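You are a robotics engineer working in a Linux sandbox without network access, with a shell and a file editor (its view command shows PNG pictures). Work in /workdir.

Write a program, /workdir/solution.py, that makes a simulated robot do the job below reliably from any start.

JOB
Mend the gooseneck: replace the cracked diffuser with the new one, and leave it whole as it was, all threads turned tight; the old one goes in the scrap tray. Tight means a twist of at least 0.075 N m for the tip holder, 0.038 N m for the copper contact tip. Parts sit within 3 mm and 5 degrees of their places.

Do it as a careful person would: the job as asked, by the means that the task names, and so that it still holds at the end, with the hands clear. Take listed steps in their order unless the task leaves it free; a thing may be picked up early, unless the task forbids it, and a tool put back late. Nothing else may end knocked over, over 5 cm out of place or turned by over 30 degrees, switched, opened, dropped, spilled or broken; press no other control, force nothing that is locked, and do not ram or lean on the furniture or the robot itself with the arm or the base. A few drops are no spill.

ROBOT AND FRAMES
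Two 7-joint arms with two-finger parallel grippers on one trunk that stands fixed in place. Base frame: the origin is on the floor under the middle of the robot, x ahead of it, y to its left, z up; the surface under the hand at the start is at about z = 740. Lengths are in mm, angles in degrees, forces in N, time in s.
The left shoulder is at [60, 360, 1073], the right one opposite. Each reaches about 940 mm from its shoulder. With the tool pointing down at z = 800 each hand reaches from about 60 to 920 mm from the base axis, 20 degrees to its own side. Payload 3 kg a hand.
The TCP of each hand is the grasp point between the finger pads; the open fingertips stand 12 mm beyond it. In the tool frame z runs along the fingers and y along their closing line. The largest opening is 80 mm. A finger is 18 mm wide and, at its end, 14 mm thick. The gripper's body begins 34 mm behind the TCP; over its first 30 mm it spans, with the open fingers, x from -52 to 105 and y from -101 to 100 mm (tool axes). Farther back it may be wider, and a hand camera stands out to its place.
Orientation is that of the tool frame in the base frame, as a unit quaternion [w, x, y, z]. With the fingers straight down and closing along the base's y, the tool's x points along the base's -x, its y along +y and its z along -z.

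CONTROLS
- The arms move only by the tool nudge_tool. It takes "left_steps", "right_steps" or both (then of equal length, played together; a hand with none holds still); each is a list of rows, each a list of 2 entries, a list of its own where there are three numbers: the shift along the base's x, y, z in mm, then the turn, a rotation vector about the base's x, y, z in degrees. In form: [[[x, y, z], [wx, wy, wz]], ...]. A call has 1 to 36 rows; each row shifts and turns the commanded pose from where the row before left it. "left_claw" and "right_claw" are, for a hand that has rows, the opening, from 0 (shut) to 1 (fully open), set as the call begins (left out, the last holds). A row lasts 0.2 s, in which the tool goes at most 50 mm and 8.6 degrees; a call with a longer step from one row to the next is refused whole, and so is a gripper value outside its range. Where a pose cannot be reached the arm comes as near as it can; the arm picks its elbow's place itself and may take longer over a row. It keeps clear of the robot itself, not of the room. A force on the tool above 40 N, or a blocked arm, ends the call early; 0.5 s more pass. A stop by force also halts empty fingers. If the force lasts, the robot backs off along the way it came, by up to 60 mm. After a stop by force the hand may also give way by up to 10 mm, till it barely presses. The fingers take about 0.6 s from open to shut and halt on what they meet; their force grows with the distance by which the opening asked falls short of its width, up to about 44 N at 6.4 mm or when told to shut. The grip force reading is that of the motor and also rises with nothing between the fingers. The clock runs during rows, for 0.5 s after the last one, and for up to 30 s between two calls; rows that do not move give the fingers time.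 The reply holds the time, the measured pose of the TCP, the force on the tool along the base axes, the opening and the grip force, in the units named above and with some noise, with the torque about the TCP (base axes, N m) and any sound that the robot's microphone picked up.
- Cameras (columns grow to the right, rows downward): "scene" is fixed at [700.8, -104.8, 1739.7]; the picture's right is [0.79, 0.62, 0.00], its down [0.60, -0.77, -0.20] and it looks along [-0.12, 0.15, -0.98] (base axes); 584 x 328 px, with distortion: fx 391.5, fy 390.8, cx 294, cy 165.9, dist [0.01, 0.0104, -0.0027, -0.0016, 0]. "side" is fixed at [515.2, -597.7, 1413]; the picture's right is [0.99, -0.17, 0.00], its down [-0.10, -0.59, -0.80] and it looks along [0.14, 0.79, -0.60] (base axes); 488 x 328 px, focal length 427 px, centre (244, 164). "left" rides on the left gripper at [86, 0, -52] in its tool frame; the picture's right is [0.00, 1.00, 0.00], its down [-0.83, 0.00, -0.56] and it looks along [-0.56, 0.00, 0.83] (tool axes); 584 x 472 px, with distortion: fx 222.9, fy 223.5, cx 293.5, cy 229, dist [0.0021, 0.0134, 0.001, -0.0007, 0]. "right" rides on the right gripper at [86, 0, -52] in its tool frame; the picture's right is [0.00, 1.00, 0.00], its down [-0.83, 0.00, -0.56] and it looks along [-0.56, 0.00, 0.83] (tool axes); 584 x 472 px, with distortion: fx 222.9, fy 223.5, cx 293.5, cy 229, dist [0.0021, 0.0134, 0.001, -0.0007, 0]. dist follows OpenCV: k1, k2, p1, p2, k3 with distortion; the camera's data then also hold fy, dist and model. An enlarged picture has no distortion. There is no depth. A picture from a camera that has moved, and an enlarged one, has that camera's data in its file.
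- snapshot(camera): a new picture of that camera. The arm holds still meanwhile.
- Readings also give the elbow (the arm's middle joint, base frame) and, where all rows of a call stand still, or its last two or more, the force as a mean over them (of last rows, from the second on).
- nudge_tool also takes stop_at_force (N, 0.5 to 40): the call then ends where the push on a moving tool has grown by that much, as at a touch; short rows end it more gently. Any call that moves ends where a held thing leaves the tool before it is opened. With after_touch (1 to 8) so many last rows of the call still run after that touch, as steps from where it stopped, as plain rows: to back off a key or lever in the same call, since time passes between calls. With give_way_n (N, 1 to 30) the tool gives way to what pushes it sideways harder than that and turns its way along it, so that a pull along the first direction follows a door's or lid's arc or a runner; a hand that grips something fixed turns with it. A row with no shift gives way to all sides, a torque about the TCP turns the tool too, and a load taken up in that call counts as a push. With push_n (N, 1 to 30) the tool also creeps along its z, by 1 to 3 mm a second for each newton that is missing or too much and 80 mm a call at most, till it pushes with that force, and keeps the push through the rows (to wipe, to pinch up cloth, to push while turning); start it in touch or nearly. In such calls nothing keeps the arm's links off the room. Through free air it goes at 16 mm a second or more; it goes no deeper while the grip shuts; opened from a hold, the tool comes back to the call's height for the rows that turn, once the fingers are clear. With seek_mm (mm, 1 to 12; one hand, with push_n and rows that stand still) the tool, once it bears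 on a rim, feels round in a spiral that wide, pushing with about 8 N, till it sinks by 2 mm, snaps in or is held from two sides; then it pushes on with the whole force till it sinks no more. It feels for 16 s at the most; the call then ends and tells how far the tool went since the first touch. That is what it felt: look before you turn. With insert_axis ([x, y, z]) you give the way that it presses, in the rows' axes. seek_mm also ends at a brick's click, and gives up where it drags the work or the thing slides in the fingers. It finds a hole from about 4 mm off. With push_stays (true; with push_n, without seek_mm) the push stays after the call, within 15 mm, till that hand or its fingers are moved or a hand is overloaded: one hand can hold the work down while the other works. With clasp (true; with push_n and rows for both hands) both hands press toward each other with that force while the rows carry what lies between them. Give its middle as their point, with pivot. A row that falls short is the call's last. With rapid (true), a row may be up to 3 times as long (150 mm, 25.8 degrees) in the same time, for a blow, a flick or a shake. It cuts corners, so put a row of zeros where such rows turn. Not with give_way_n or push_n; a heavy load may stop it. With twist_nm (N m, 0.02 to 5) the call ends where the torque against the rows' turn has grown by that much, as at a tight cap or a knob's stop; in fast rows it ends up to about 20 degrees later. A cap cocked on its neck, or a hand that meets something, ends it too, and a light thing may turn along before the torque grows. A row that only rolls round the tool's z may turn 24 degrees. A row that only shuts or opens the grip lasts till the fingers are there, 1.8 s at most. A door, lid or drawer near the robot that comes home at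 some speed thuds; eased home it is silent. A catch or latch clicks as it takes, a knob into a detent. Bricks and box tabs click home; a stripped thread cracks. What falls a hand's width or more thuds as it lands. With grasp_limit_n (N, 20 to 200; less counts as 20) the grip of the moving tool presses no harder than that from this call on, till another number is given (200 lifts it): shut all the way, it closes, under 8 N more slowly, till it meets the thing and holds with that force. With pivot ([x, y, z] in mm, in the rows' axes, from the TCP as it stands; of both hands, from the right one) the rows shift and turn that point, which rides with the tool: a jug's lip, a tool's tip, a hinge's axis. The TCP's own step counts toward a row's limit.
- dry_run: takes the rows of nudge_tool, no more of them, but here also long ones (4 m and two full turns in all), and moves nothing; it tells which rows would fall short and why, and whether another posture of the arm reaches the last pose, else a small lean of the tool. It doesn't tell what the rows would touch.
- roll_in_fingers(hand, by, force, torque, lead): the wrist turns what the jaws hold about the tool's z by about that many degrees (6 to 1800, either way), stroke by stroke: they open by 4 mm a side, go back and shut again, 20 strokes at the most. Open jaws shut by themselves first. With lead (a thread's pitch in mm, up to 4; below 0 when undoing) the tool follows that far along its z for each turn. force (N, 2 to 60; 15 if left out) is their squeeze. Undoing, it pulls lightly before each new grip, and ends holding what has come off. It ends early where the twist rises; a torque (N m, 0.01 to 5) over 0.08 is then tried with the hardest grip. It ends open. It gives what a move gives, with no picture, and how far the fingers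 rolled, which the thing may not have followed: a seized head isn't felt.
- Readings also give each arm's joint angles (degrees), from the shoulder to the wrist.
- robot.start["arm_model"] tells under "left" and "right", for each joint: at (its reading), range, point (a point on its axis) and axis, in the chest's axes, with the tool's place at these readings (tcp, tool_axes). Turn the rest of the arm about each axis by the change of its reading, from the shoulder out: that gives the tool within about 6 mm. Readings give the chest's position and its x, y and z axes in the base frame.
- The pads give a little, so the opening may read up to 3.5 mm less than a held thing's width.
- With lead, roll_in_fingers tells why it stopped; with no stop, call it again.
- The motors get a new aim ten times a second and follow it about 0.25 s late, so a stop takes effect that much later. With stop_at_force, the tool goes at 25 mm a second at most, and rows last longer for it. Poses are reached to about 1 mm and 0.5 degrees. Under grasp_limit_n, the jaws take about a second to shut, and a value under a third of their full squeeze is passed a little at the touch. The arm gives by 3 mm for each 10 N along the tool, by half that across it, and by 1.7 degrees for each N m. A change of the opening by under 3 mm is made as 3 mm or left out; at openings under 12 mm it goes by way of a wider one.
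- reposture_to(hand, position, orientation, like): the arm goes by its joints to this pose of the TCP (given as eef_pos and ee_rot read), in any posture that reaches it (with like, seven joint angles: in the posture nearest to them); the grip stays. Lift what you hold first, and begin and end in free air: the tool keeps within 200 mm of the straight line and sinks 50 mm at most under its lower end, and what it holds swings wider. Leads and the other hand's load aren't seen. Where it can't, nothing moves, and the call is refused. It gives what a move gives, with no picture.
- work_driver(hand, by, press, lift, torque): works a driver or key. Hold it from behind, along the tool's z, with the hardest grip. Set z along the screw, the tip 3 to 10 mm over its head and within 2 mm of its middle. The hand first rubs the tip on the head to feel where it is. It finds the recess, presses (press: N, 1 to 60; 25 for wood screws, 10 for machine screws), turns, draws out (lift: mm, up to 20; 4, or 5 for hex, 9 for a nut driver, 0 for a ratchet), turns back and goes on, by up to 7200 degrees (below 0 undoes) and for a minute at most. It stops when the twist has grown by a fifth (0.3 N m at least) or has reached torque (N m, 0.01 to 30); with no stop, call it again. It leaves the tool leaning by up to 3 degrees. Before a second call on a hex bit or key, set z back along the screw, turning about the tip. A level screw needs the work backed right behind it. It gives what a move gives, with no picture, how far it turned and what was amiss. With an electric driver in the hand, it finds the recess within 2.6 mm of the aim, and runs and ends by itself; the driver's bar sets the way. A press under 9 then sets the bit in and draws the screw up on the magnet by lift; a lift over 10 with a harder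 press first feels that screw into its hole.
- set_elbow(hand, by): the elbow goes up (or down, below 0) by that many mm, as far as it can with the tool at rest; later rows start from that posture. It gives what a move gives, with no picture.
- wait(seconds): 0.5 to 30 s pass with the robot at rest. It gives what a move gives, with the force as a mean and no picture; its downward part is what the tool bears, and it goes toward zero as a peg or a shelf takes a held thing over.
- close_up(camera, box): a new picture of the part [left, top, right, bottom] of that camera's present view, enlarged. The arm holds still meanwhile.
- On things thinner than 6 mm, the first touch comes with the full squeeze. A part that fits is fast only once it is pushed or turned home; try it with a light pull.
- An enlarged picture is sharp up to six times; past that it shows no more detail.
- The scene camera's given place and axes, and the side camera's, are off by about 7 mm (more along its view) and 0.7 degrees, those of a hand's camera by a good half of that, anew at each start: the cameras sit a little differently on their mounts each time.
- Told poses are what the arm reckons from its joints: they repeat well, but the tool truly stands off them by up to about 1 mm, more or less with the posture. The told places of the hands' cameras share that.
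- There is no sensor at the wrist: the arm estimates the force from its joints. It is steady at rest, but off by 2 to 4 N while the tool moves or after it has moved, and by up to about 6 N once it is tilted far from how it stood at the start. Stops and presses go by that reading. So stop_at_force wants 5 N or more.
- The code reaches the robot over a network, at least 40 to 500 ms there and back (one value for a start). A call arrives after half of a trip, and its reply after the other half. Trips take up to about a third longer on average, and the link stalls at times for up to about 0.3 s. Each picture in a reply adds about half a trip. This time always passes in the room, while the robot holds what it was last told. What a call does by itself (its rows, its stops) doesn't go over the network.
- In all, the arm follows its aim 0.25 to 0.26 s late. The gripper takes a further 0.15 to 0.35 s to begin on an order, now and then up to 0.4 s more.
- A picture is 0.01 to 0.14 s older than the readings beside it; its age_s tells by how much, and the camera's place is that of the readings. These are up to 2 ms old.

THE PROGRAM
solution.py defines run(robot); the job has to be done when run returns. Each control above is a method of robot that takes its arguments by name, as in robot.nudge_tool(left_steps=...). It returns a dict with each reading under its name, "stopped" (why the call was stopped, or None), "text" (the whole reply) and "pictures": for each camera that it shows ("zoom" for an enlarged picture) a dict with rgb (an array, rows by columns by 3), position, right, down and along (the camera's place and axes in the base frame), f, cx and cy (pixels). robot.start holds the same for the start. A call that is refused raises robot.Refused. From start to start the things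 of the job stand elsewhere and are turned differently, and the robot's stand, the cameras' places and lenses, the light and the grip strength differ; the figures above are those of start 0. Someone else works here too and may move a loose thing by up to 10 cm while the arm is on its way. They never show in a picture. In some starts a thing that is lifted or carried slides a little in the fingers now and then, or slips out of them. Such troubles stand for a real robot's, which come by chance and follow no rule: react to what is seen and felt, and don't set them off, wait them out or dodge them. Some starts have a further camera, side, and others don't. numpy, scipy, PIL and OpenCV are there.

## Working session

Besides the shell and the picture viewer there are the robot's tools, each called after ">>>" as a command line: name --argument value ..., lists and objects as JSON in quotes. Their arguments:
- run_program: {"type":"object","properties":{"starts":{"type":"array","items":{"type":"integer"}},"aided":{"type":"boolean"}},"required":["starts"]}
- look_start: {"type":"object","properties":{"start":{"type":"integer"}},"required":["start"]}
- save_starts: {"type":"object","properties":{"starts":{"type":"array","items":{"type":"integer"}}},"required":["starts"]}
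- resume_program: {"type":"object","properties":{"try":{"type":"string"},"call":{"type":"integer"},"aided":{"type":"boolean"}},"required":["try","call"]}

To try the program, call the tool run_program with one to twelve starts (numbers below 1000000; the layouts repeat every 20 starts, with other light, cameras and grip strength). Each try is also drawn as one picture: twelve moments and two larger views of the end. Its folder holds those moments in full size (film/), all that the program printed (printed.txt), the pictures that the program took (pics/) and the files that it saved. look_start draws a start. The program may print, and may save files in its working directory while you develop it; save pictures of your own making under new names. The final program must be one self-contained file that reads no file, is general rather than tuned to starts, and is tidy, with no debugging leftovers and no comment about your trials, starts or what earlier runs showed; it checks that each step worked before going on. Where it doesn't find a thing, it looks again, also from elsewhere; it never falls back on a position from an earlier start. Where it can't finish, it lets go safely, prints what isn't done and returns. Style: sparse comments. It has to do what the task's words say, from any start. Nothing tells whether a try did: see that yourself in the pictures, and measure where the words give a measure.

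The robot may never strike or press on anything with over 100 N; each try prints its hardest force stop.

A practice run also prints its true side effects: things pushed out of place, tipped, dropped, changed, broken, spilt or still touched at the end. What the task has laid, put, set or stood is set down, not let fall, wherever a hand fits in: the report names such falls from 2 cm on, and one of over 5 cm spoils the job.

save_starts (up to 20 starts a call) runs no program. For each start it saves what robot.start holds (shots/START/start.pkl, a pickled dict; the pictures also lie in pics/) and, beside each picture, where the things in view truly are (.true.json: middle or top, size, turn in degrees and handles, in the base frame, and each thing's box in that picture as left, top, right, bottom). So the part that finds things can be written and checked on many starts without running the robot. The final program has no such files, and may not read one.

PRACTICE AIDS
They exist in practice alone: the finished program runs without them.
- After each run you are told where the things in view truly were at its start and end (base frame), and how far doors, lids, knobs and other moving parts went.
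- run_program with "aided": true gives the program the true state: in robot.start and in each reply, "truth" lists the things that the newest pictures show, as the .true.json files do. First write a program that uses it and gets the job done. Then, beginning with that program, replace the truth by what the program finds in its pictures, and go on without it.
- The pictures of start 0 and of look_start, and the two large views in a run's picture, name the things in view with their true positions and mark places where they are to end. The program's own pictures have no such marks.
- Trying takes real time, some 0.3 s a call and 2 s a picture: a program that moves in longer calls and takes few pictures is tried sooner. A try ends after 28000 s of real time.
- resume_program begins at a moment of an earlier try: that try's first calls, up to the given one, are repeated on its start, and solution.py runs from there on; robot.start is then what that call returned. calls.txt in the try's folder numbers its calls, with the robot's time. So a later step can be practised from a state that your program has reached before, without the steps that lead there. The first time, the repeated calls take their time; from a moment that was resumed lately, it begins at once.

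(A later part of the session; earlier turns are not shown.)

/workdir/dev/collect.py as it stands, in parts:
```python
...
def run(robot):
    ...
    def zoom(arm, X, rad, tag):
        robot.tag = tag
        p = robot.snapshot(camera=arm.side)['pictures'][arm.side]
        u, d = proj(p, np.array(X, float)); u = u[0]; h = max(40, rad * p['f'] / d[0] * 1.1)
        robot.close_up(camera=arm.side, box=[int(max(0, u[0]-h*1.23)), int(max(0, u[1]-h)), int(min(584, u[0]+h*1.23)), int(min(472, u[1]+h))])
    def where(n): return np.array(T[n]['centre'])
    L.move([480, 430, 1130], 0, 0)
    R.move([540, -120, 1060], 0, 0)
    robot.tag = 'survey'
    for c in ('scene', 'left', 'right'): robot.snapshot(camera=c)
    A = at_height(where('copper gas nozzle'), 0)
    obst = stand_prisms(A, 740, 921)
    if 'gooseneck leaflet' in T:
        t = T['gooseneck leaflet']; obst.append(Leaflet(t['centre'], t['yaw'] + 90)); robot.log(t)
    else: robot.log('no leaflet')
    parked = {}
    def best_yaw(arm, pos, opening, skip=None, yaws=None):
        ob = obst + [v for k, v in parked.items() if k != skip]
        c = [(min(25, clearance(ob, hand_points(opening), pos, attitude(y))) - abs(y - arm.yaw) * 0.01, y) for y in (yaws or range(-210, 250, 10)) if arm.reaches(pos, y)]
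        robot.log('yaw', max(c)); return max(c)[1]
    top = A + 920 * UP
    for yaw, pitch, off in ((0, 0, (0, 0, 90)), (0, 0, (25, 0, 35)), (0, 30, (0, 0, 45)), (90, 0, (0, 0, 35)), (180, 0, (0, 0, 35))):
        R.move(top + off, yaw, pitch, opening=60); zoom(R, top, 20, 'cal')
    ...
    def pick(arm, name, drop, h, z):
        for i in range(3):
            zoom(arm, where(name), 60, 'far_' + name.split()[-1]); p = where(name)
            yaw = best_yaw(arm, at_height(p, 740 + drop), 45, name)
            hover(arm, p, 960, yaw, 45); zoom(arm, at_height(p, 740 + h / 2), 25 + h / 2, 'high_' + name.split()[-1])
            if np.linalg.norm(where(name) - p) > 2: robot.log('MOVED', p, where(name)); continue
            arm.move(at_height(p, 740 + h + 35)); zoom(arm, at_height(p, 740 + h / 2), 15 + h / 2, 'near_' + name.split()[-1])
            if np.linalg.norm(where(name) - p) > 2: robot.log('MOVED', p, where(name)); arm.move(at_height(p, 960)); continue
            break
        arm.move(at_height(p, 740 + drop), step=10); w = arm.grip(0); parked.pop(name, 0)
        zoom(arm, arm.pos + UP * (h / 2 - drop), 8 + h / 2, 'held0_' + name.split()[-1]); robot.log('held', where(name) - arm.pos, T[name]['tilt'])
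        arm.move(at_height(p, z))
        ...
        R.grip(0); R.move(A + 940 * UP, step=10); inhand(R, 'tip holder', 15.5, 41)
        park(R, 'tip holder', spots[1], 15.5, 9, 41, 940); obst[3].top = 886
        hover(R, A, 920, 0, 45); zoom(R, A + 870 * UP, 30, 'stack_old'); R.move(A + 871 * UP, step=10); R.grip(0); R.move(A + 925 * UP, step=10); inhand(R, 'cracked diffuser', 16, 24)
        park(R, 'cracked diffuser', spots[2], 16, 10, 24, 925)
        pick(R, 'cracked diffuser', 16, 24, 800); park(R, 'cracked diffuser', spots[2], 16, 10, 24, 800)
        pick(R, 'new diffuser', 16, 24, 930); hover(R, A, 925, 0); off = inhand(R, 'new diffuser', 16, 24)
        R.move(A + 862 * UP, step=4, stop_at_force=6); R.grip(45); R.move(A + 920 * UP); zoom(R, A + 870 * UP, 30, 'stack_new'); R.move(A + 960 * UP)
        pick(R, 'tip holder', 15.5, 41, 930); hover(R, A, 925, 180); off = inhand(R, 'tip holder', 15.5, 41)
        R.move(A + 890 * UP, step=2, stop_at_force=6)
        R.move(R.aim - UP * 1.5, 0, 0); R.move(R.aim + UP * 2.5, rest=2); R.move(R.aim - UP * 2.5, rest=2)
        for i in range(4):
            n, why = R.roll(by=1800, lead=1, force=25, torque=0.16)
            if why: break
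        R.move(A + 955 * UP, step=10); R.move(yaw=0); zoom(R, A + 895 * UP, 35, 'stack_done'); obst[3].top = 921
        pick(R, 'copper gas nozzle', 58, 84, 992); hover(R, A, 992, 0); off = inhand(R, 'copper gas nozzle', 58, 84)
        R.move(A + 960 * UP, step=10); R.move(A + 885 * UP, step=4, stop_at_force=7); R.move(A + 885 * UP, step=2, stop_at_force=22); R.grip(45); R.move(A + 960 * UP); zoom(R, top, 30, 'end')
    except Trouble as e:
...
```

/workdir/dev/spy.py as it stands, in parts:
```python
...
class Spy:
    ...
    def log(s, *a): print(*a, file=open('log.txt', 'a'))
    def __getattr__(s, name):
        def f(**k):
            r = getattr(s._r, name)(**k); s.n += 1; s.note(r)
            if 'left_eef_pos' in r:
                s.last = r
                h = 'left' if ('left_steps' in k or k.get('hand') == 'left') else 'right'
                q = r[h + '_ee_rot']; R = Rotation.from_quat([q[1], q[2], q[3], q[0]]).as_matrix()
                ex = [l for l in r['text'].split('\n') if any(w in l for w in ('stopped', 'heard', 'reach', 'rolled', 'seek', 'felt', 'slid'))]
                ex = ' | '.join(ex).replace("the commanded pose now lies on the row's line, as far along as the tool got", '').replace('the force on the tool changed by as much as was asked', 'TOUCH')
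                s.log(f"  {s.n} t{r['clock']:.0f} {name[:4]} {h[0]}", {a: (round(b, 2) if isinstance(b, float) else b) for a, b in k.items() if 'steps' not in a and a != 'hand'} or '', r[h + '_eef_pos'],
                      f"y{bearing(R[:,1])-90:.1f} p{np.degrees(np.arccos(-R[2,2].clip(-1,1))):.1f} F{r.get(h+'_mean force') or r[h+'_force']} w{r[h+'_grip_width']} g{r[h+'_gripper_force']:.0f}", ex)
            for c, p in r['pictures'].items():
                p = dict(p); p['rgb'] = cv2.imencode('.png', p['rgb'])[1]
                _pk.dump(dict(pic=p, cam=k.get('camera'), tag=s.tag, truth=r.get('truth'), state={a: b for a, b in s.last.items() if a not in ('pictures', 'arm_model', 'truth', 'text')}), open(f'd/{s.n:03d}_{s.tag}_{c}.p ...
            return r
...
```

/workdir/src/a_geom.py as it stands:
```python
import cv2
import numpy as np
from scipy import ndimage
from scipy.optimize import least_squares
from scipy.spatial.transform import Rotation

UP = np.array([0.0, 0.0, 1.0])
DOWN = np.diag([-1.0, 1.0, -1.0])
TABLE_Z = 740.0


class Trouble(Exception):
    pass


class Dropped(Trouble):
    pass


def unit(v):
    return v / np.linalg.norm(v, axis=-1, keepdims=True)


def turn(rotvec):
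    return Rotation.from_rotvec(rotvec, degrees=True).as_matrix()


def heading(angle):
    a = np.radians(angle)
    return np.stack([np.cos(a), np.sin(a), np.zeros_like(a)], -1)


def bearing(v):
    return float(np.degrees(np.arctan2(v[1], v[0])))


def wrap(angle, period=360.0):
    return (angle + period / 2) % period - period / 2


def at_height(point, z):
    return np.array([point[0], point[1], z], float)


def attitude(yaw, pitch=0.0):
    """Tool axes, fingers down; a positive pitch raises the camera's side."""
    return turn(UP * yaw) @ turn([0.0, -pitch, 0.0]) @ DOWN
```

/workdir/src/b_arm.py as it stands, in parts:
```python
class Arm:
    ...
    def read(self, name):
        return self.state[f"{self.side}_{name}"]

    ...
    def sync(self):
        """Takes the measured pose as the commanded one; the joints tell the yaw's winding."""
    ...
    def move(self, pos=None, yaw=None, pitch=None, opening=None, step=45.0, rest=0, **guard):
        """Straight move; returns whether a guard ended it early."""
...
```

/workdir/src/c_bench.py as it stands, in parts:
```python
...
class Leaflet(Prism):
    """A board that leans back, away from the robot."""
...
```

View /tmp/m.png

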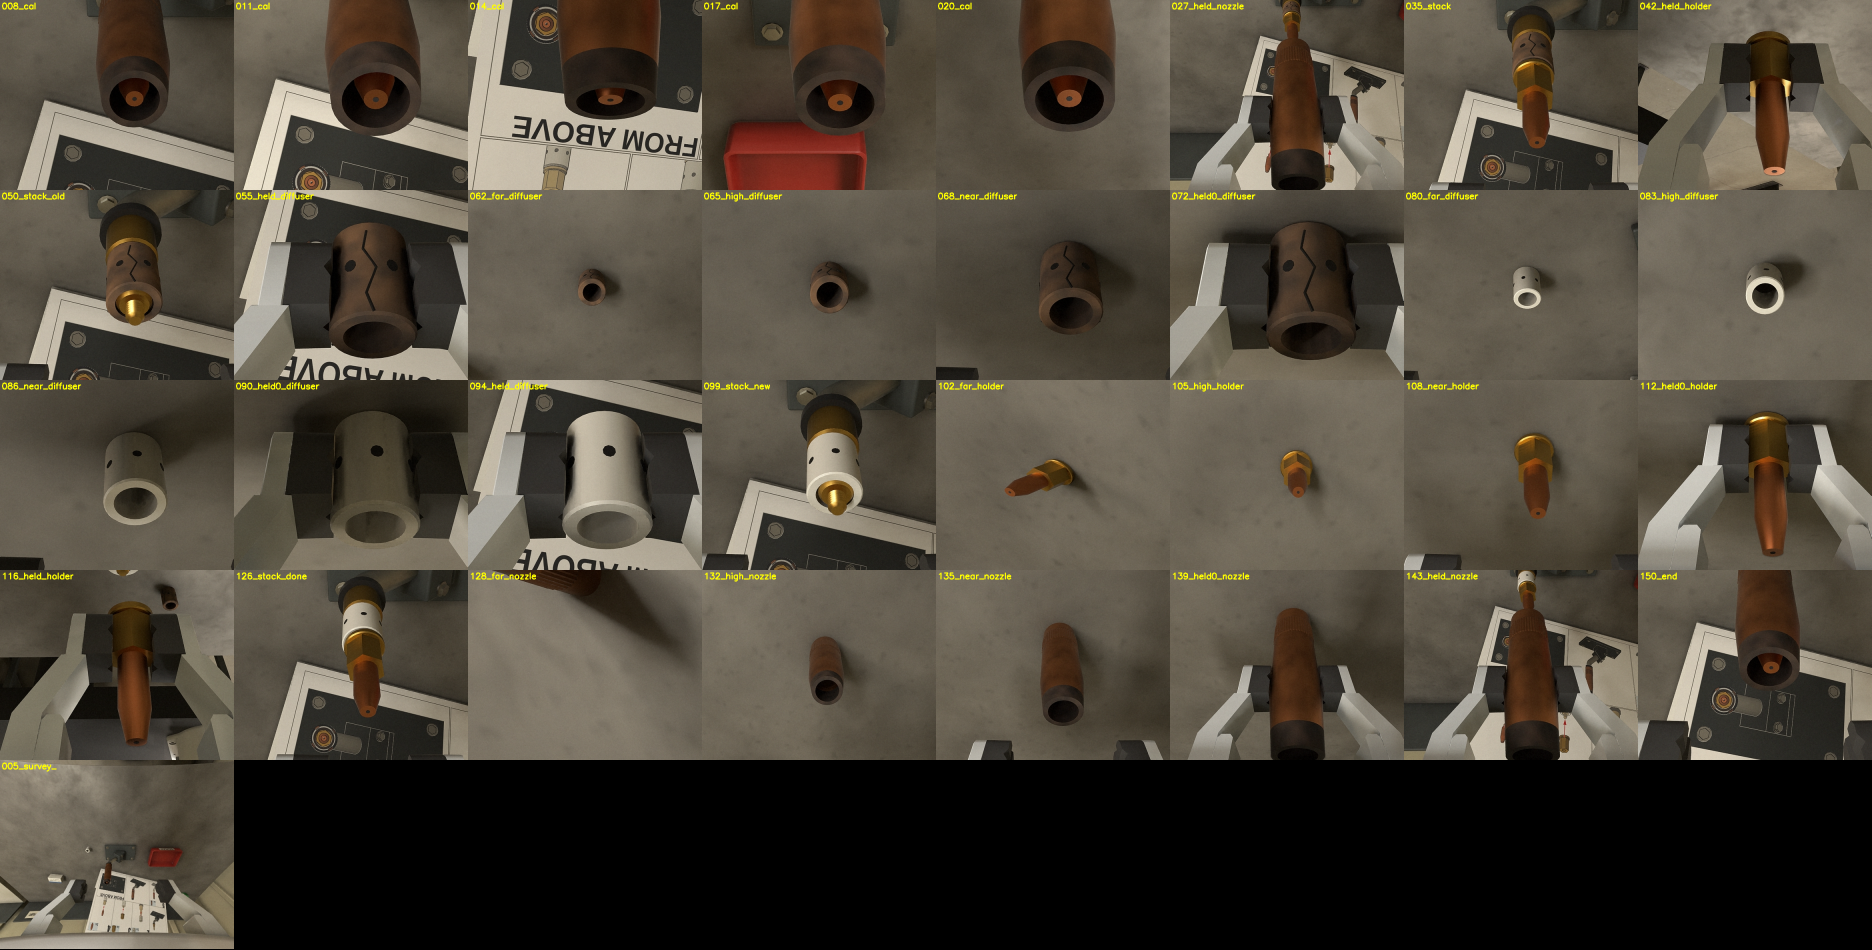

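```bash
cd /workdir; grep -E "^  (21|22|23|49|51|91|92|95|113|114|117|140|141|144|145|146|147|148) " runs/016_start1/log.txt | cut -c1-140; python3 - <<'EOF'
s=open('dev/spy.py').read()
s=s.replace("ex = [l for l in r['text'].split('\\n') if any(w in l for w in ('stopped', 'heard', 'reach', 'rolled', 'seek', 'felt', 'slid'))]",
"ex = [l for l in r['text'].split('\\n') if not l.startswith(('left_', 'right_', 'clock', 'chest', 'strokes', 'stops so far', 'truth')) and 'joints allow' not in l]")
open('dev/spy.py','w').write(s)
s=open('dev/collect.py').read()
s=s.replace("    else: robot.log('no leaflet')","    else: obst.append(Leaflet(A + [265, 110, 0], 0))")
s=s.replace("R.move(A + 890 * UP, step=2, stop_at_force=6)","R.move(A - off * 0 + 910 * UP, step=10); R.sync(); R.move(A + 905 * UP, 180, step=10); R.move(A + 890 * UP, step=2, stop_at_force=6)")
s=s.replace("zoom(arm, where(name), 60, 'far_' + name.split()[-1]); p = where(name)","arm.move([540, -120, 1060], 0, 0); robot.tag = 'survey2'; robot.snapshot(camera='right'); p = where(name)")
open('dev/collect.py','w').write(s)
EOF
cat src/a_geom.py src/b_arm.py src/c_bench.py dev/spy.py dev/collect.py > solution.py; python3 -c "import solution"
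```

```text
  21 t23 nudg r {'right_claw': 0.56} [710.1, -159.6, 956.1] y-0.3 p0.1 F[0.2, 0.1, -0.2] w45.0 g0 
  22 t25 nudg r  [709.6, -160.3, 895.3] y-0.2 p0.2 F[-0.4, 0.1, 0.9] w45.0 g0 
  23 t27 nudg r {'right_claw': 0.0} [709.8, -159.3, 895.6] y-0.1 p0.2 F[-0.57, 2.01, -0.08] w25.6 g36 
  51 t174 nudg r  [709.2, -160.5, 871.5] y-0.5 p0.4 F[0.4, -0.6, 0.1] w44.8 g0 
  91 t210 nudg r  [685.7, -264.2, 929.2] y-59.9 p0.3 F[-0.2, -0.8, -0.4] w18.0 g36 
  92 t213 nudg r  [710.6, -160.3, 924.0] y-0.3 p0.4 F[2.1, 0.7, -0.4] w18.0 g36 
  95 t217 nudg r {'stop_at_force': 6} [710.7, -159.6, 870.9] y0.2 p0.4 F[-0.4, 0.9, 0.8] w18.0 g36 stopped in row 16 (right hand): TOUCH; 
  113 t230 nudg r  [709.6, -421.6, 930.3] y-0.2 p0.2 F[0.9, 0.1, -1.0] w13.6 g36 
  114 t236 nudg r  [709.8, -161.2, 925.3] y-180.5 p0.5 F[-0.3, 0.0, -0.8] w13.6 g36 
  117 t240 nudg r {'stop_at_force': 6} [709.5, -161.7, 902.0] y-180.0 p0.4 F[0.9, -0.8, 0.4] w13.6 g36 stopped in row 15 (right hand): TOUCH
  140 t381 nudg r  [560.3, -359.6, 991.7] y-0.2 p0.0 F[0.9, 0.1, -1.7] w25.7 g36 
  141 t384 nudg r  [710.8, -161.2, 991.6] y-0.2 p0.0 F[0.6, -0.5, -1.4] w25.7 g36 
  144 t386 nudg r  [710.5, -159.8, 959.5] y-0.2 p0.0 F[-0.4, -1.3, 0.2] w25.7 g36 
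  145 t390 nudg r {'stop_at_force': 7} [710.4, -159.5, 900.0] y-0.2 p0.0 F[0.5, 0.3, -1.5] w25.7 g36 stopped in row 17 (right hand): TOUCH; 
  146 t392 nudg r {'stop_at_force': 22} [710.3, -159.4, 894.5] y-0.2 p0.5 F[-2.6, 0.0, 16.0] w25.7 g37 heard: snap
  147 t394 nudg r {'right_claw': 0.56} [710.2, -159.4, 894.5] y-0.2 p0.5 F[0.66, -0.84, 1.38] w44.8 g0 
  148 t395 nudg r  [709.2, -161.2, 960.2] y-0.2 p0.2 F[-0.6, -1.4, -0.3] w44.8 g0 
```

>>> run_program --starts '[2,5,6,7,9,13]' --aided true

```text
start 2: the program ran to its end; ended at 399 s after 151 calls; force stops 0; side effects: none; picture: runs/017_start2/film.png
truly, at the start (base frame, mm): new diffuser middle [790.0, -61.0, 752.0], turned 135.0 degrees; copper contact tip middle [660.0, -60.0, 906.0], turned -90.0 degrees; copper gas nozzle middle [660.0, -60.0, 879.0], turned -90.0 degrees; scrap tray inside top [680.0, 210.0, 744.0], turned -90.0 degrees; scrap tray middle [680.0, 210.0, 755.0], turned -90.0 degrees
truly, at the end (base frame, mm): new diffuser middle [660.0, -60.0, 867.0], turned 114.0 degrees; copper contact tip middle [660.0, -60.0, 906.0], turned 88.0 degrees; copper gas nozzle middle [660.0, -60.0, 879.0], turned -85.0 degrees; cracked diffuser middle [491.0, -120.0, 752.0], turned -110.0 degrees; scrap tray inside top [680.0, 210.0, 744.0], turned -90.0 degrees; scrap tray middle [680.0, 210.0, 755.0], turned -90.0 degrees; gooseneck leaflet middle [1022.0, -32.0, 873.0], turned -89.0 degrees; spare parts carton middle [840.0, -390.0, 755.0], turned -98.0 degrees

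start 5: the program ran to its end; ended at 434 s after 160 calls; force stops 0; side effects: none; picture: runs/017_start5/film.png
truly, at the start (base frame, mm): new diffuser middle [528.0, 10.0, 752.0], turned 157.0 degrees; copper contact tip middle [660.0, 40.0, 906.0], turned -90.0 degrees; copper gas nozzle middle [660.0, 40.0, 879.0], turned -90.0 degrees; scrap tray inside top [680.0, 310.0, 744.0], turned -90.0 degrees; scrap tray middle [680.0, 310.0, 755.0], turned -90.0 degrees
truly, at the end (base frame, mm): new diffuser middle [660.0, 40.0, 867.0], turned 179.0 degrees; copper contact tip middle [660.0, 40.0, 906.0], turned 106.0 degrees; copper gas nozzle middle [661.0, 40.0, 879.0], turned -90.0 degrees; cracked diffuser middle [490.0, 120.0, 752.0], turned -90.0 degrees; scrap tray inside top [680.0, 310.0, 744.0], turned -90.0 degrees; gooseneck leaflet middle [917.0, 191.0, 873.0], turned -94.0 degrees; scrap tray middle [680.0, 310.0, 755.0], turned -90.0 degrees; spare parts carton middle [840.0, -290.0, 755.0], turned -98.0 degrees

start 6: the program ran to its end; ended at 421 s after 151 calls; force stops 0; side effects: none; picture: runs/017_start6/film.png
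truly, at the start (base frame, mm): new diffuser middle [804.0, -120.0, 752.0], turned -120.0 degrees; copper contact tip middle [660.0, -160.0, 906.0], turned -90.0 degrees; copper gas nozzle middle [660.0, -160.0, 879.0], turned -90.0 degrees; scrap tray inside top [680.0, 110.0, 744.0], turned -90.0 degrees; scrap tray middle [680.0, 110.0, 755.0], turned -90.0 degrees
truly, at the end (base frame, mm): new diffuser middle [660.0, -160.0, 867.0], turned -124.0 degrees; copper contact tip middle [660.0, -160.0, 906.0], turned -8.0 degrees; copper gas nozzle middle [658.0, -160.0, 892.0], turned -92.0 degrees; scrap tray inside top [680.0, 110.0, 744.0], turned -90.0 degrees; gooseneck leaflet middle [944.0, -158.0, 873.0], turned -91.0 degrees; scrap tray middle [680.0, 110.0, 755.0], turned -90.0 degrees; spare parts carton middle [840.0, -490.0, 755.0], turned -98.0 degrees

start 7: the program ran to its end; ended at 460 s after 151 calls; force stops 0; side effects: none; picture: runs/017_start7/film.png
truly, at the start (base frame, mm): new diffuser middle [710.0, -161.0, 752.0], turned 128.0 degrees; copper contact tip middle [660.0, -60.0, 906.0], turned -90.0 degrees; copper gas nozzle middle [660.0, -60.0, 879.0], turned -90.0 degrees; scrap tray inside top [680.0, 210.0, 744.0], turned -90.0 degrees; scrap tray middle [680.0, 210.0, 755.0], turned -90.0 degrees
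truly, at the end (base frame, mm): new diffuser middle [660.0, -60.0, 867.0], turned 138.0 degrees; copper contact tip middle [660.0, -60.0, 906.0], turned 89.0 degrees; copper gas nozzle middle [661.0, -60.0, 879.0], turned -90.0 degrees; scrap tray inside top [680.0, 210.0, 744.0], turned -90.0 degrees; gooseneck leaflet middle [899.0, -34.0, 873.0], turned -100.0 degrees; scrap tray middle [680.0, 210.0, 755.0], turned -90.0 degrees; spare parts carton middle [840.0, -390.0, 755.0], turned -98.0 degrees

start 9: the program ran to its end; ended at 172 s after 44 calls; force stops 0; side effects: none; picture: runs/017_start9/film.png
truly, at the start (base frame, mm): new diffuser middle [531.0, -268.0, 752.0], turned 61.0 degrees; copper contact tip middle [660.0, -60.0, 906.0], turned -90.0 degrees; copper gas nozzle middle [660.0, -60.0, 879.0], turned -90.0 degrees; scrap tray inside top [680.0, 210.0, 744.0], turned -90.0 degrees; scrap tray middle [680.0, 210.0, 755.0], turned -90.0 degrees
truly, at the end (base frame, mm): new diffuser middle [531.0, -268.0, 752.0], turned 61.0 degrees; tip holder middle [679.0, -119.0, 748.0], turned 107.0 degrees; copper contact tip middle [674.0, -103.0, 746.0], turned 107.0 degrees; copper gas nozzle middle [660.0, -321.0, 782.0], turned -90.0 degrees; cracked diffuser middle [660.0, -60.0, 867.0], turned -90.0 degrees; scrap tray inside top [680.0, 210.0, 744.0], turned -90.0 degrees
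TROUBLE the part left the fingers

start 13: the program ran to its end; ended at 397 s after 151 calls; force stops 0; side effects: none; picture: runs/017_start13/film.png
truly, at the start (base frame, mm): new diffuser middle [498.0, -202.0, 752.0], turned 122.0 degrees; copper contact tip middle [660.0, -60.0, 906.0], turned -90.0 degrees; copper gas nozzle middle [660.0, -60.0, 879.0], turned -90.0 degrees; scrap tray inside top [680.0, 210.0, 744.0], turned -90.0 degrees; scrap tray middle [680.0, 210.0, 755.0], turned -90.0 degrees
truly, at the end (base frame, mm): new diffuser middle [660.0, -60.0, 867.0], turned 121.0 degrees; copper contact tip middle [660.0, -60.0, 906.0], turned 151.0 degrees; copper gas nozzle middle [660.0, -60.0, 879.0], turned -90.0 degrees; cracked diffuser middle [600.0, -439.0, 752.0], turned -69.0 degrees; scrap tray inside top [680.0, 210.0, 744.0], turned -90.0 degrees; gooseneck leaflet middle [866.0, 3.0, 873.0], turned -93.0 degrees; scrap tray middle [680.0, 210.0, 755.0], turned -90.0 degrees; spare parts carton middle [840.0, -390.0, 755.0], turned -98.0 degrees
```

```bash
cd /workdir/runs; for d in 01[7-9]* 02*; do echo == $d; grep -E "MOVED|TROUBLE|^\{|heard: .*thud|left the|limit|reach" $d/log.txt | cut -c1-420; grep "^held" $d/log.txt | tr -s ' ' | tr '\n' ' ' | sed 's/held//g'; echo; done
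```

```text
== 017_start13
{'name': 'gooseneck leaflet', 'centre': [866.0, 3.0, 873.0], 'size': [420.0, 193.0, 265.0], 'yaw': -93.0, 'tilt': 0, 'foot_top_z': [740.0, 1005.0]}
 [ 0.5 0. -16.8] 0  [ 0.2 0. -7.6] 1  [-1.1 0.2 -3.4] 0  [-0.1 0.1 -4.2] 0  [ 0.2 0.5 -3.7] 0  [ 0.4 -0.3 -4.9] 0  [ 0.9 0.2 -6.5] 0  [-1.3 0. -6.8] 0  [ 0. 0. -15.7] 0  [ -0.7 0.1 -15.6] 0 
== 017_start2
 [ 0. 0.2 -17.4] 0  [ 0.6 0.3 -7.9] 1  [ 0.1 -0.1 -4. ] 0  [ 1.1 -1.3 -3.6] 1  [ 0.7 -0.3 -3.6] 0  [ 1.4 -0.2 -3.8] 0  [ 0.8 -1.1 -6.8] 0  [-1.3 -1.2 -7.4] 0  [ 0.4 -0.7 -16.1] 0  [ 0.3 -0.7 -16.3] 0 
== 017_start5
MOVED [528.  10. 752.] [526.  85. 752.]
 [ 0.1 0.1 -16.2] 1  [ 0.1 -0.4 -8.2] 0  [-0.1 -0.5 -5.8] 0  [ 0.1 -0.2 -3.9] 0  [ 0.1 0. -4.6] 0  [ 0.6 -0.4 -5.1] 0  [-0.3 -0.2 -6.5] 0  [ 0.6 0. -5.9] 0  [ 0.1 -0.5 -15.9] 0  [ 0.9 -0.5 -15.6] 0 
== 017_start6
 [ 0. 0.7 -17.2] 1  [ 0.3 0.1 -7. ] 1  [ 0.7 0.5 -4.3] 0  [ 0.1 -0.1 -3.9] 0  [ 0.3 0.2 -4.2] 0  [ 1.3 0.2 -4.4] 0  [ 0.4 -0.1 -6.7] 0  [ 1.1 -0.2 -6.1] 0  [ -0.2 0.4 -16. ] 0  [ -0.6 0.5 -16.4] 0 
== 017_start7
{'name': 'gooseneck leaflet', 'centre': [899.0, -34.0, 873.0], 'size': [420.0, 193.0, 265.0], 'yaw': -100.0, 'tilt': 0, 'foot_top_z': [740.0, 1005.0]}
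 [ 0.2 0.8 -17. ] 0  [-0.6 0.1 -7. ] 1  [ 0.2 -0.1 -3.2] 0  [ 1. -0.8 -4. ] 0  [ 0.1 0.3 -3.7] 0  [-0.5 -0.3 -4.2] 0  [ 0.2 0.6 -7. ] 0  [-0.8 0.2 -8.9] 0  [ -0.1 0.1 -16.3] 0  [ 0.2 0.9 -16.6] 0 
== 017_start9
  40 t163 nudg r  [660.3, -60.6, 940.8] y-119.7 p0.1 F[0.3, -1.2, -0.3] w0.0 g31 heard: thud | stopped in row 4 (right hand): the held thing left the tool; the commanded pose is now the measured one
TROUBLE the part left the fingers
{'new diffuser': ([531.0, -268.0, 752.0], 0), 'copper contact tip': ([674.0, -103.0, 746.0], 98), 'copper gas nozzle': ([660.0, -321.0, 782.0], 0), 'scrap tray inside': (None, None), 'scrap tray': ([680.0, 210.0, 755.0], 0), 'gooseneck leaflet': ([995.0, 69.0, 873.0], 0), 'spare parts carton': ([840.0, -390.0, 755.0], 0), 'tip holder': ([679.0, -119.0, 748.0], 98), 'cracked diffuser': ([660.0, -60.0, 867.0], 0)}
 [ 0.5 -0.4 -15.8] 0 
== 02*
grep: 02*/log.txt: No such file or directory
grep: 02*/log.txt: No such file or directory
```

```bash
cd /workdir; ls; ls src dev runs; wc -l src/* dev/*.py; nproc; free -g; cat src/a_geom.py src/b_arm.py src/c_bench.py
```

```text
dev
pics
runs
shots
solution.py
src
start0
dev:
base.py
collect.py
e1.py
e10.py
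e2.py
e3.py
e4.py
e5.py
e6.py
e7.py
e8.py
e9.py
mont.py
spy.py
util.py

runs:
002_start0
003_start0
004_start0
005_start0
006_start0
007_start0
008_start0
009_start0
010_start0
011_start0
012_start0
013_start0
014_start0
015_start0
016_start1
017_start13
017_start2
017_start5
017_start6
017_start7
017_start9

src:
a_geom.py
b_arm.py
c_bench.py
   47 src/a_geom.py
   90 src/b_arm.py
   59 src/c_bench.py
   62 dev/base.py
   86 dev/collect.py
   15 dev/e1.py
   29 dev/e10.py
   20 dev/e2.py
   14 dev/e3.py
   13 dev/e4.py
   31 dev/e5.py
   28 dev/e6.py
   16 dev/e7.py
   14 dev/e8.py
   16 dev/e9.py
   11 dev/mont.py
   26 dev/spy.py
   17 dev/util.py
  594 total
2
               total        used        free      shared  buff/cache   available
Mem:               3           0           3           0           0           3
Swap:              0           0           0
import cv2
import numpy as np
from scipy import ndimage
from scipy.optimize import least_squares
from scipy.spatial.transform import Rotation

UP = np.array([0.0, 0.0, 1.0])
DOWN = np.diag([-1.0, 1.0, -1.0])
TABLE_Z = 740.0


class Trouble(Exception):
    pass


class Dropped(Trouble):
    pass


def unit(v):
    return v / np.linalg.norm(v, axis=-1, keepdims=True)


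def turn(rotvec):
    return Rotation.from_rotvec(rotvec, degrees=True).as_matrix()


def heading(angle):
    a = np.radians(angle)
    return np.stack([np.cos(a), np.sin(a), np.zeros_like(a)], -1)


def bearing(v):
    return float(np.degrees(np.arctan2(v[1], v[0])))


def wrap(angle, period=360.0):
    return (angle + period / 2) % period - period / 2


def at_height(point, z):
    return np.array([point[0], point[1], z], float)


def attitude(yaw, pitch=0.0):
    """Tool axes, fingers down; a positive pitch raises the camera's side."""
    return turn(UP * yaw) @ turn([0.0, -pitch, 0.0]) @ DOWN


class Arm:
    def __init__(self, robot, side):
        self.robot, self.side = robot, side
        self.sign = 1 if side == "right" else -1
        self.state = robot.start
        self.shoulder = (np.array(robot.start["chest position"])
                         + np.array(robot.start["arm_model"][side]["point"][0]))
        camera = robot.start["pictures"][side]
        self.lens = (camera["position"] - self.pos) @ self.axes
        self.sync()

    def read(self, name):
        return self.state[f"{self.side}_{name}"]

    @property
    def pos(self):
        return np.array(self.read("eef_pos"))

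    @property
    def axes(self):
        w, x, y, z = self.read("ee_rot")
        return Rotation.from_quat([x, y, z, w]).as_matrix()

    @property
    def width(self):
        return self.read("grip_width")

    def sync(self):
        """Takes the measured pose as the commanded one; the joints tell the yaw's winding."""
        self.aim, self.aim_axes = self.pos, self.axes
        joints = self.read("joint angles")
        rough = self.sign * (joints[0] + joints[2] - joints[6])
        self.yaw = rough + wrap(bearing(self.axes[:, 1]) - 90 - rough)
        forward = self.axes[:, 2] @ heading(self.yaw)
        self.pitch = float(np.degrees(np.arctan2(forward, -self.axes[2, 2])))

    def reaches(self, pos, yaw=None, pitch=0.0):
        along = attitude(yaw or 0.0, pitch)[:, 2]
        back = self.shoulder - (pos - 207 * along)
        rise = back @ along
        span = np.hypot(np.linalg.norm(back - rise * along) - 88, rise)
        if not 260 < span < 711:
            return False
        return yaw is None or -100 <= self.sign * (yaw - bearing(pos - self.shoulder)) <= 190

    def rows(self, pos, yaw, pitch, step):
        swing = np.hypot(yaw - self.yaw, pitch - self.pitch)
        count = int(max(1, np.ceil(np.linalg.norm(pos - self.aim) / step), np.ceil(swing / 8)))
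        shares = np.linspace(0, 1, count + 1)
        if count > 2 and step > 20:
            shares = np.r_[0, 0.35 / count, shares[1:-1], 1 - 0.35 / count, 1]
        drift = Rotation.from_matrix(self.aim_axes @ attitude(self.yaw, self.pitch).T).as_rotvec(degrees=True)
        frames = [turn(drift * (1 - s)) @ attitude(self.yaw + s * (yaw - self.yaw), self.pitch + s * (pitch - self.pitch))
                  for s in shares]
        turns = [Rotation.from_matrix(b @ a.T).as_rotvec(degrees=True) for a, b in zip(frames, frames[1:])]
        return [[((pos - self.aim) * s).round(3).tolist(), w.round(3).tolist()]
                for s, w in zip(np.diff(shares), turns)]

    def move(self, pos=None, yaw=None, pitch=None, opening=None, step=45.0, rest=0, **guard):
        """Straight move; returns whether a guard ended it early."""
        pos = self.aim if pos is None else np.asarray(pos, float)
        yaw = self.yaw if yaw is None else yaw
        pitch = round(self.pitch / 2) * 2.0 if pitch is None else pitch
        rows = self.rows(pos, yaw, pitch, step) + [[[0, 0, 0], [0, 0, 0]]] * rest
        if opening is not None:
            guard[f"{self.side}_claw"] = min(1.0, opening / 80)
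        for first in range(0, len(rows), 36):
            self.state = self.robot.nudge_tool(**{f"{self.side}_steps": rows[first:first + 36]}, **guard)
            stopped = self.state["stopped"] or "as much as was asked" in self.state["text"]
            if stopped or "out of reach" in self.state["text"]:
                self.sync()
                if "left the tool" in self.state["text"]:
                    raise Dropped("the part left the fingers")
                if "as much as was asked" not in self.state["text"]:
                    raise Trouble(f"the {self.side} arm was stopped or fell short")
                return True
        self.aim, self.aim_axes, self.yaw, self.pitch = pos, attitude(yaw, pitch), yaw, pitch
        return False

    def grip(self, opening):
        self.state = self.robot.nudge_tool(**{f"{self.side}_steps": [[[0, 0, 0], [0, 0, 0]]] * 3,
                                              f"{self.side}_claw": opening / 80})
        return self.width

    def roll(self, **how):
        self.state = self.robot.roll_in_fingers(hand=self.side, **how)
        self.sync()
        return self.state["fingers rolled"], self.state["stopped"] or ""


def block(x, y, z, pitch=9.0):
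    spans = [np.linspace(a, b, int(np.ceil((b - a) / pitch)) + 1) for a, b in (x, y, z)]
    return np.stack(np.meshgrid(*spans), -1).reshape(-1, 3)


HAND_BODY = np.vstack([
    block((-21, 21), (-102, 102), (-60, -34), 13), block((-26, 26), (-104, 104), (-125, -70), 18),
    block((-52, -28), (-16, 16), (-82, -45), 13), block((30, 80), (-6, 6), (-95, -68), 14),
    block((76, 108), (-16, 16), (-80, -62), 16), block((90, 95), (-16, 16), (-49, -49), 16),
    np.vstack([46 * heading(np.arange(0.0, 360, 20)) - z * UP for z in range(108, 260, 25)])])


def hand_points(opening):
    half = opening / 2
    finger = np.vstack([block((-9, 9), (half, half + 14), (-4, 12)), block((-10, 10), (half + 4, half + 26), (-34, -18))])
    return np.vstack([HAND_BODY, finger, finger * [1, -1, 1]])


class Prism:
    """An upright obstacle with a rounded rectangle for its footprint."""

    def __init__(self, centre, half, top, yaw=0.0, radius=0.0):
        self.centre, self.half, self.top, self.radius = at_height(centre, 0), np.array(half), top, radius
        self.frame = turn(UP * yaw)

    def local(self, points):
        return (points - self.centre) @ self.frame

    def distance(self, points):
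        gap = np.abs(self.local(points)[..., :2]) - self.half
        side = np.linalg.norm(np.maximum(gap, 0), axis=-1) + np.minimum(gap.max(-1), 0) - self.radius
        above = points[..., 2] - self.top
        return np.hypot(np.maximum(side, 0), np.maximum(above, 0)) + np.minimum(np.maximum(side, above), 0)


class Leaflet(Prism):
    """A board that leans back, away from the robot."""
    WIDTH, DEPTH, HEIGHT = 420.0, 193.0, 265.0

    def __init__(self, centre, yaw):
        super().__init__(centre, (self.DEPTH / 2, self.WIDTH / 2), TABLE_Z + self.HEIGHT, yaw)

    def distance(self, points):
        normal = unit(np.array([-self.HEIGHT, 0.0, self.DEPTH]))
        face = (self.local(points) - [-self.DEPTH / 2, 0, TABLE_Z]) @ normal
        return np.maximum(face, super().distance(points))


def stand_prisms(axis, floor, stack_top):
    return [Prism(axis + [0, 50, 0], (45, 75), floor + 9), Prism(axis + [0, 50, 0], (22, 27), floor + 78),
            Prism(axis + [0, 15, 0], (0, 15), floor + 92, radius=10), Prism(axis, (0, 0), stack_top, radius=13)] + [
            Prism(axis + [x, y, 0], (0, 0), floor + 14, radius=7) for x in (-33, 33) for y in (-12, 112)]


def clearance(obstacles, points, pos, axes):
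    points = pos + points @ axes.T
    return min(obstacle.distance(points).min() for obstacle in obstacles)
```

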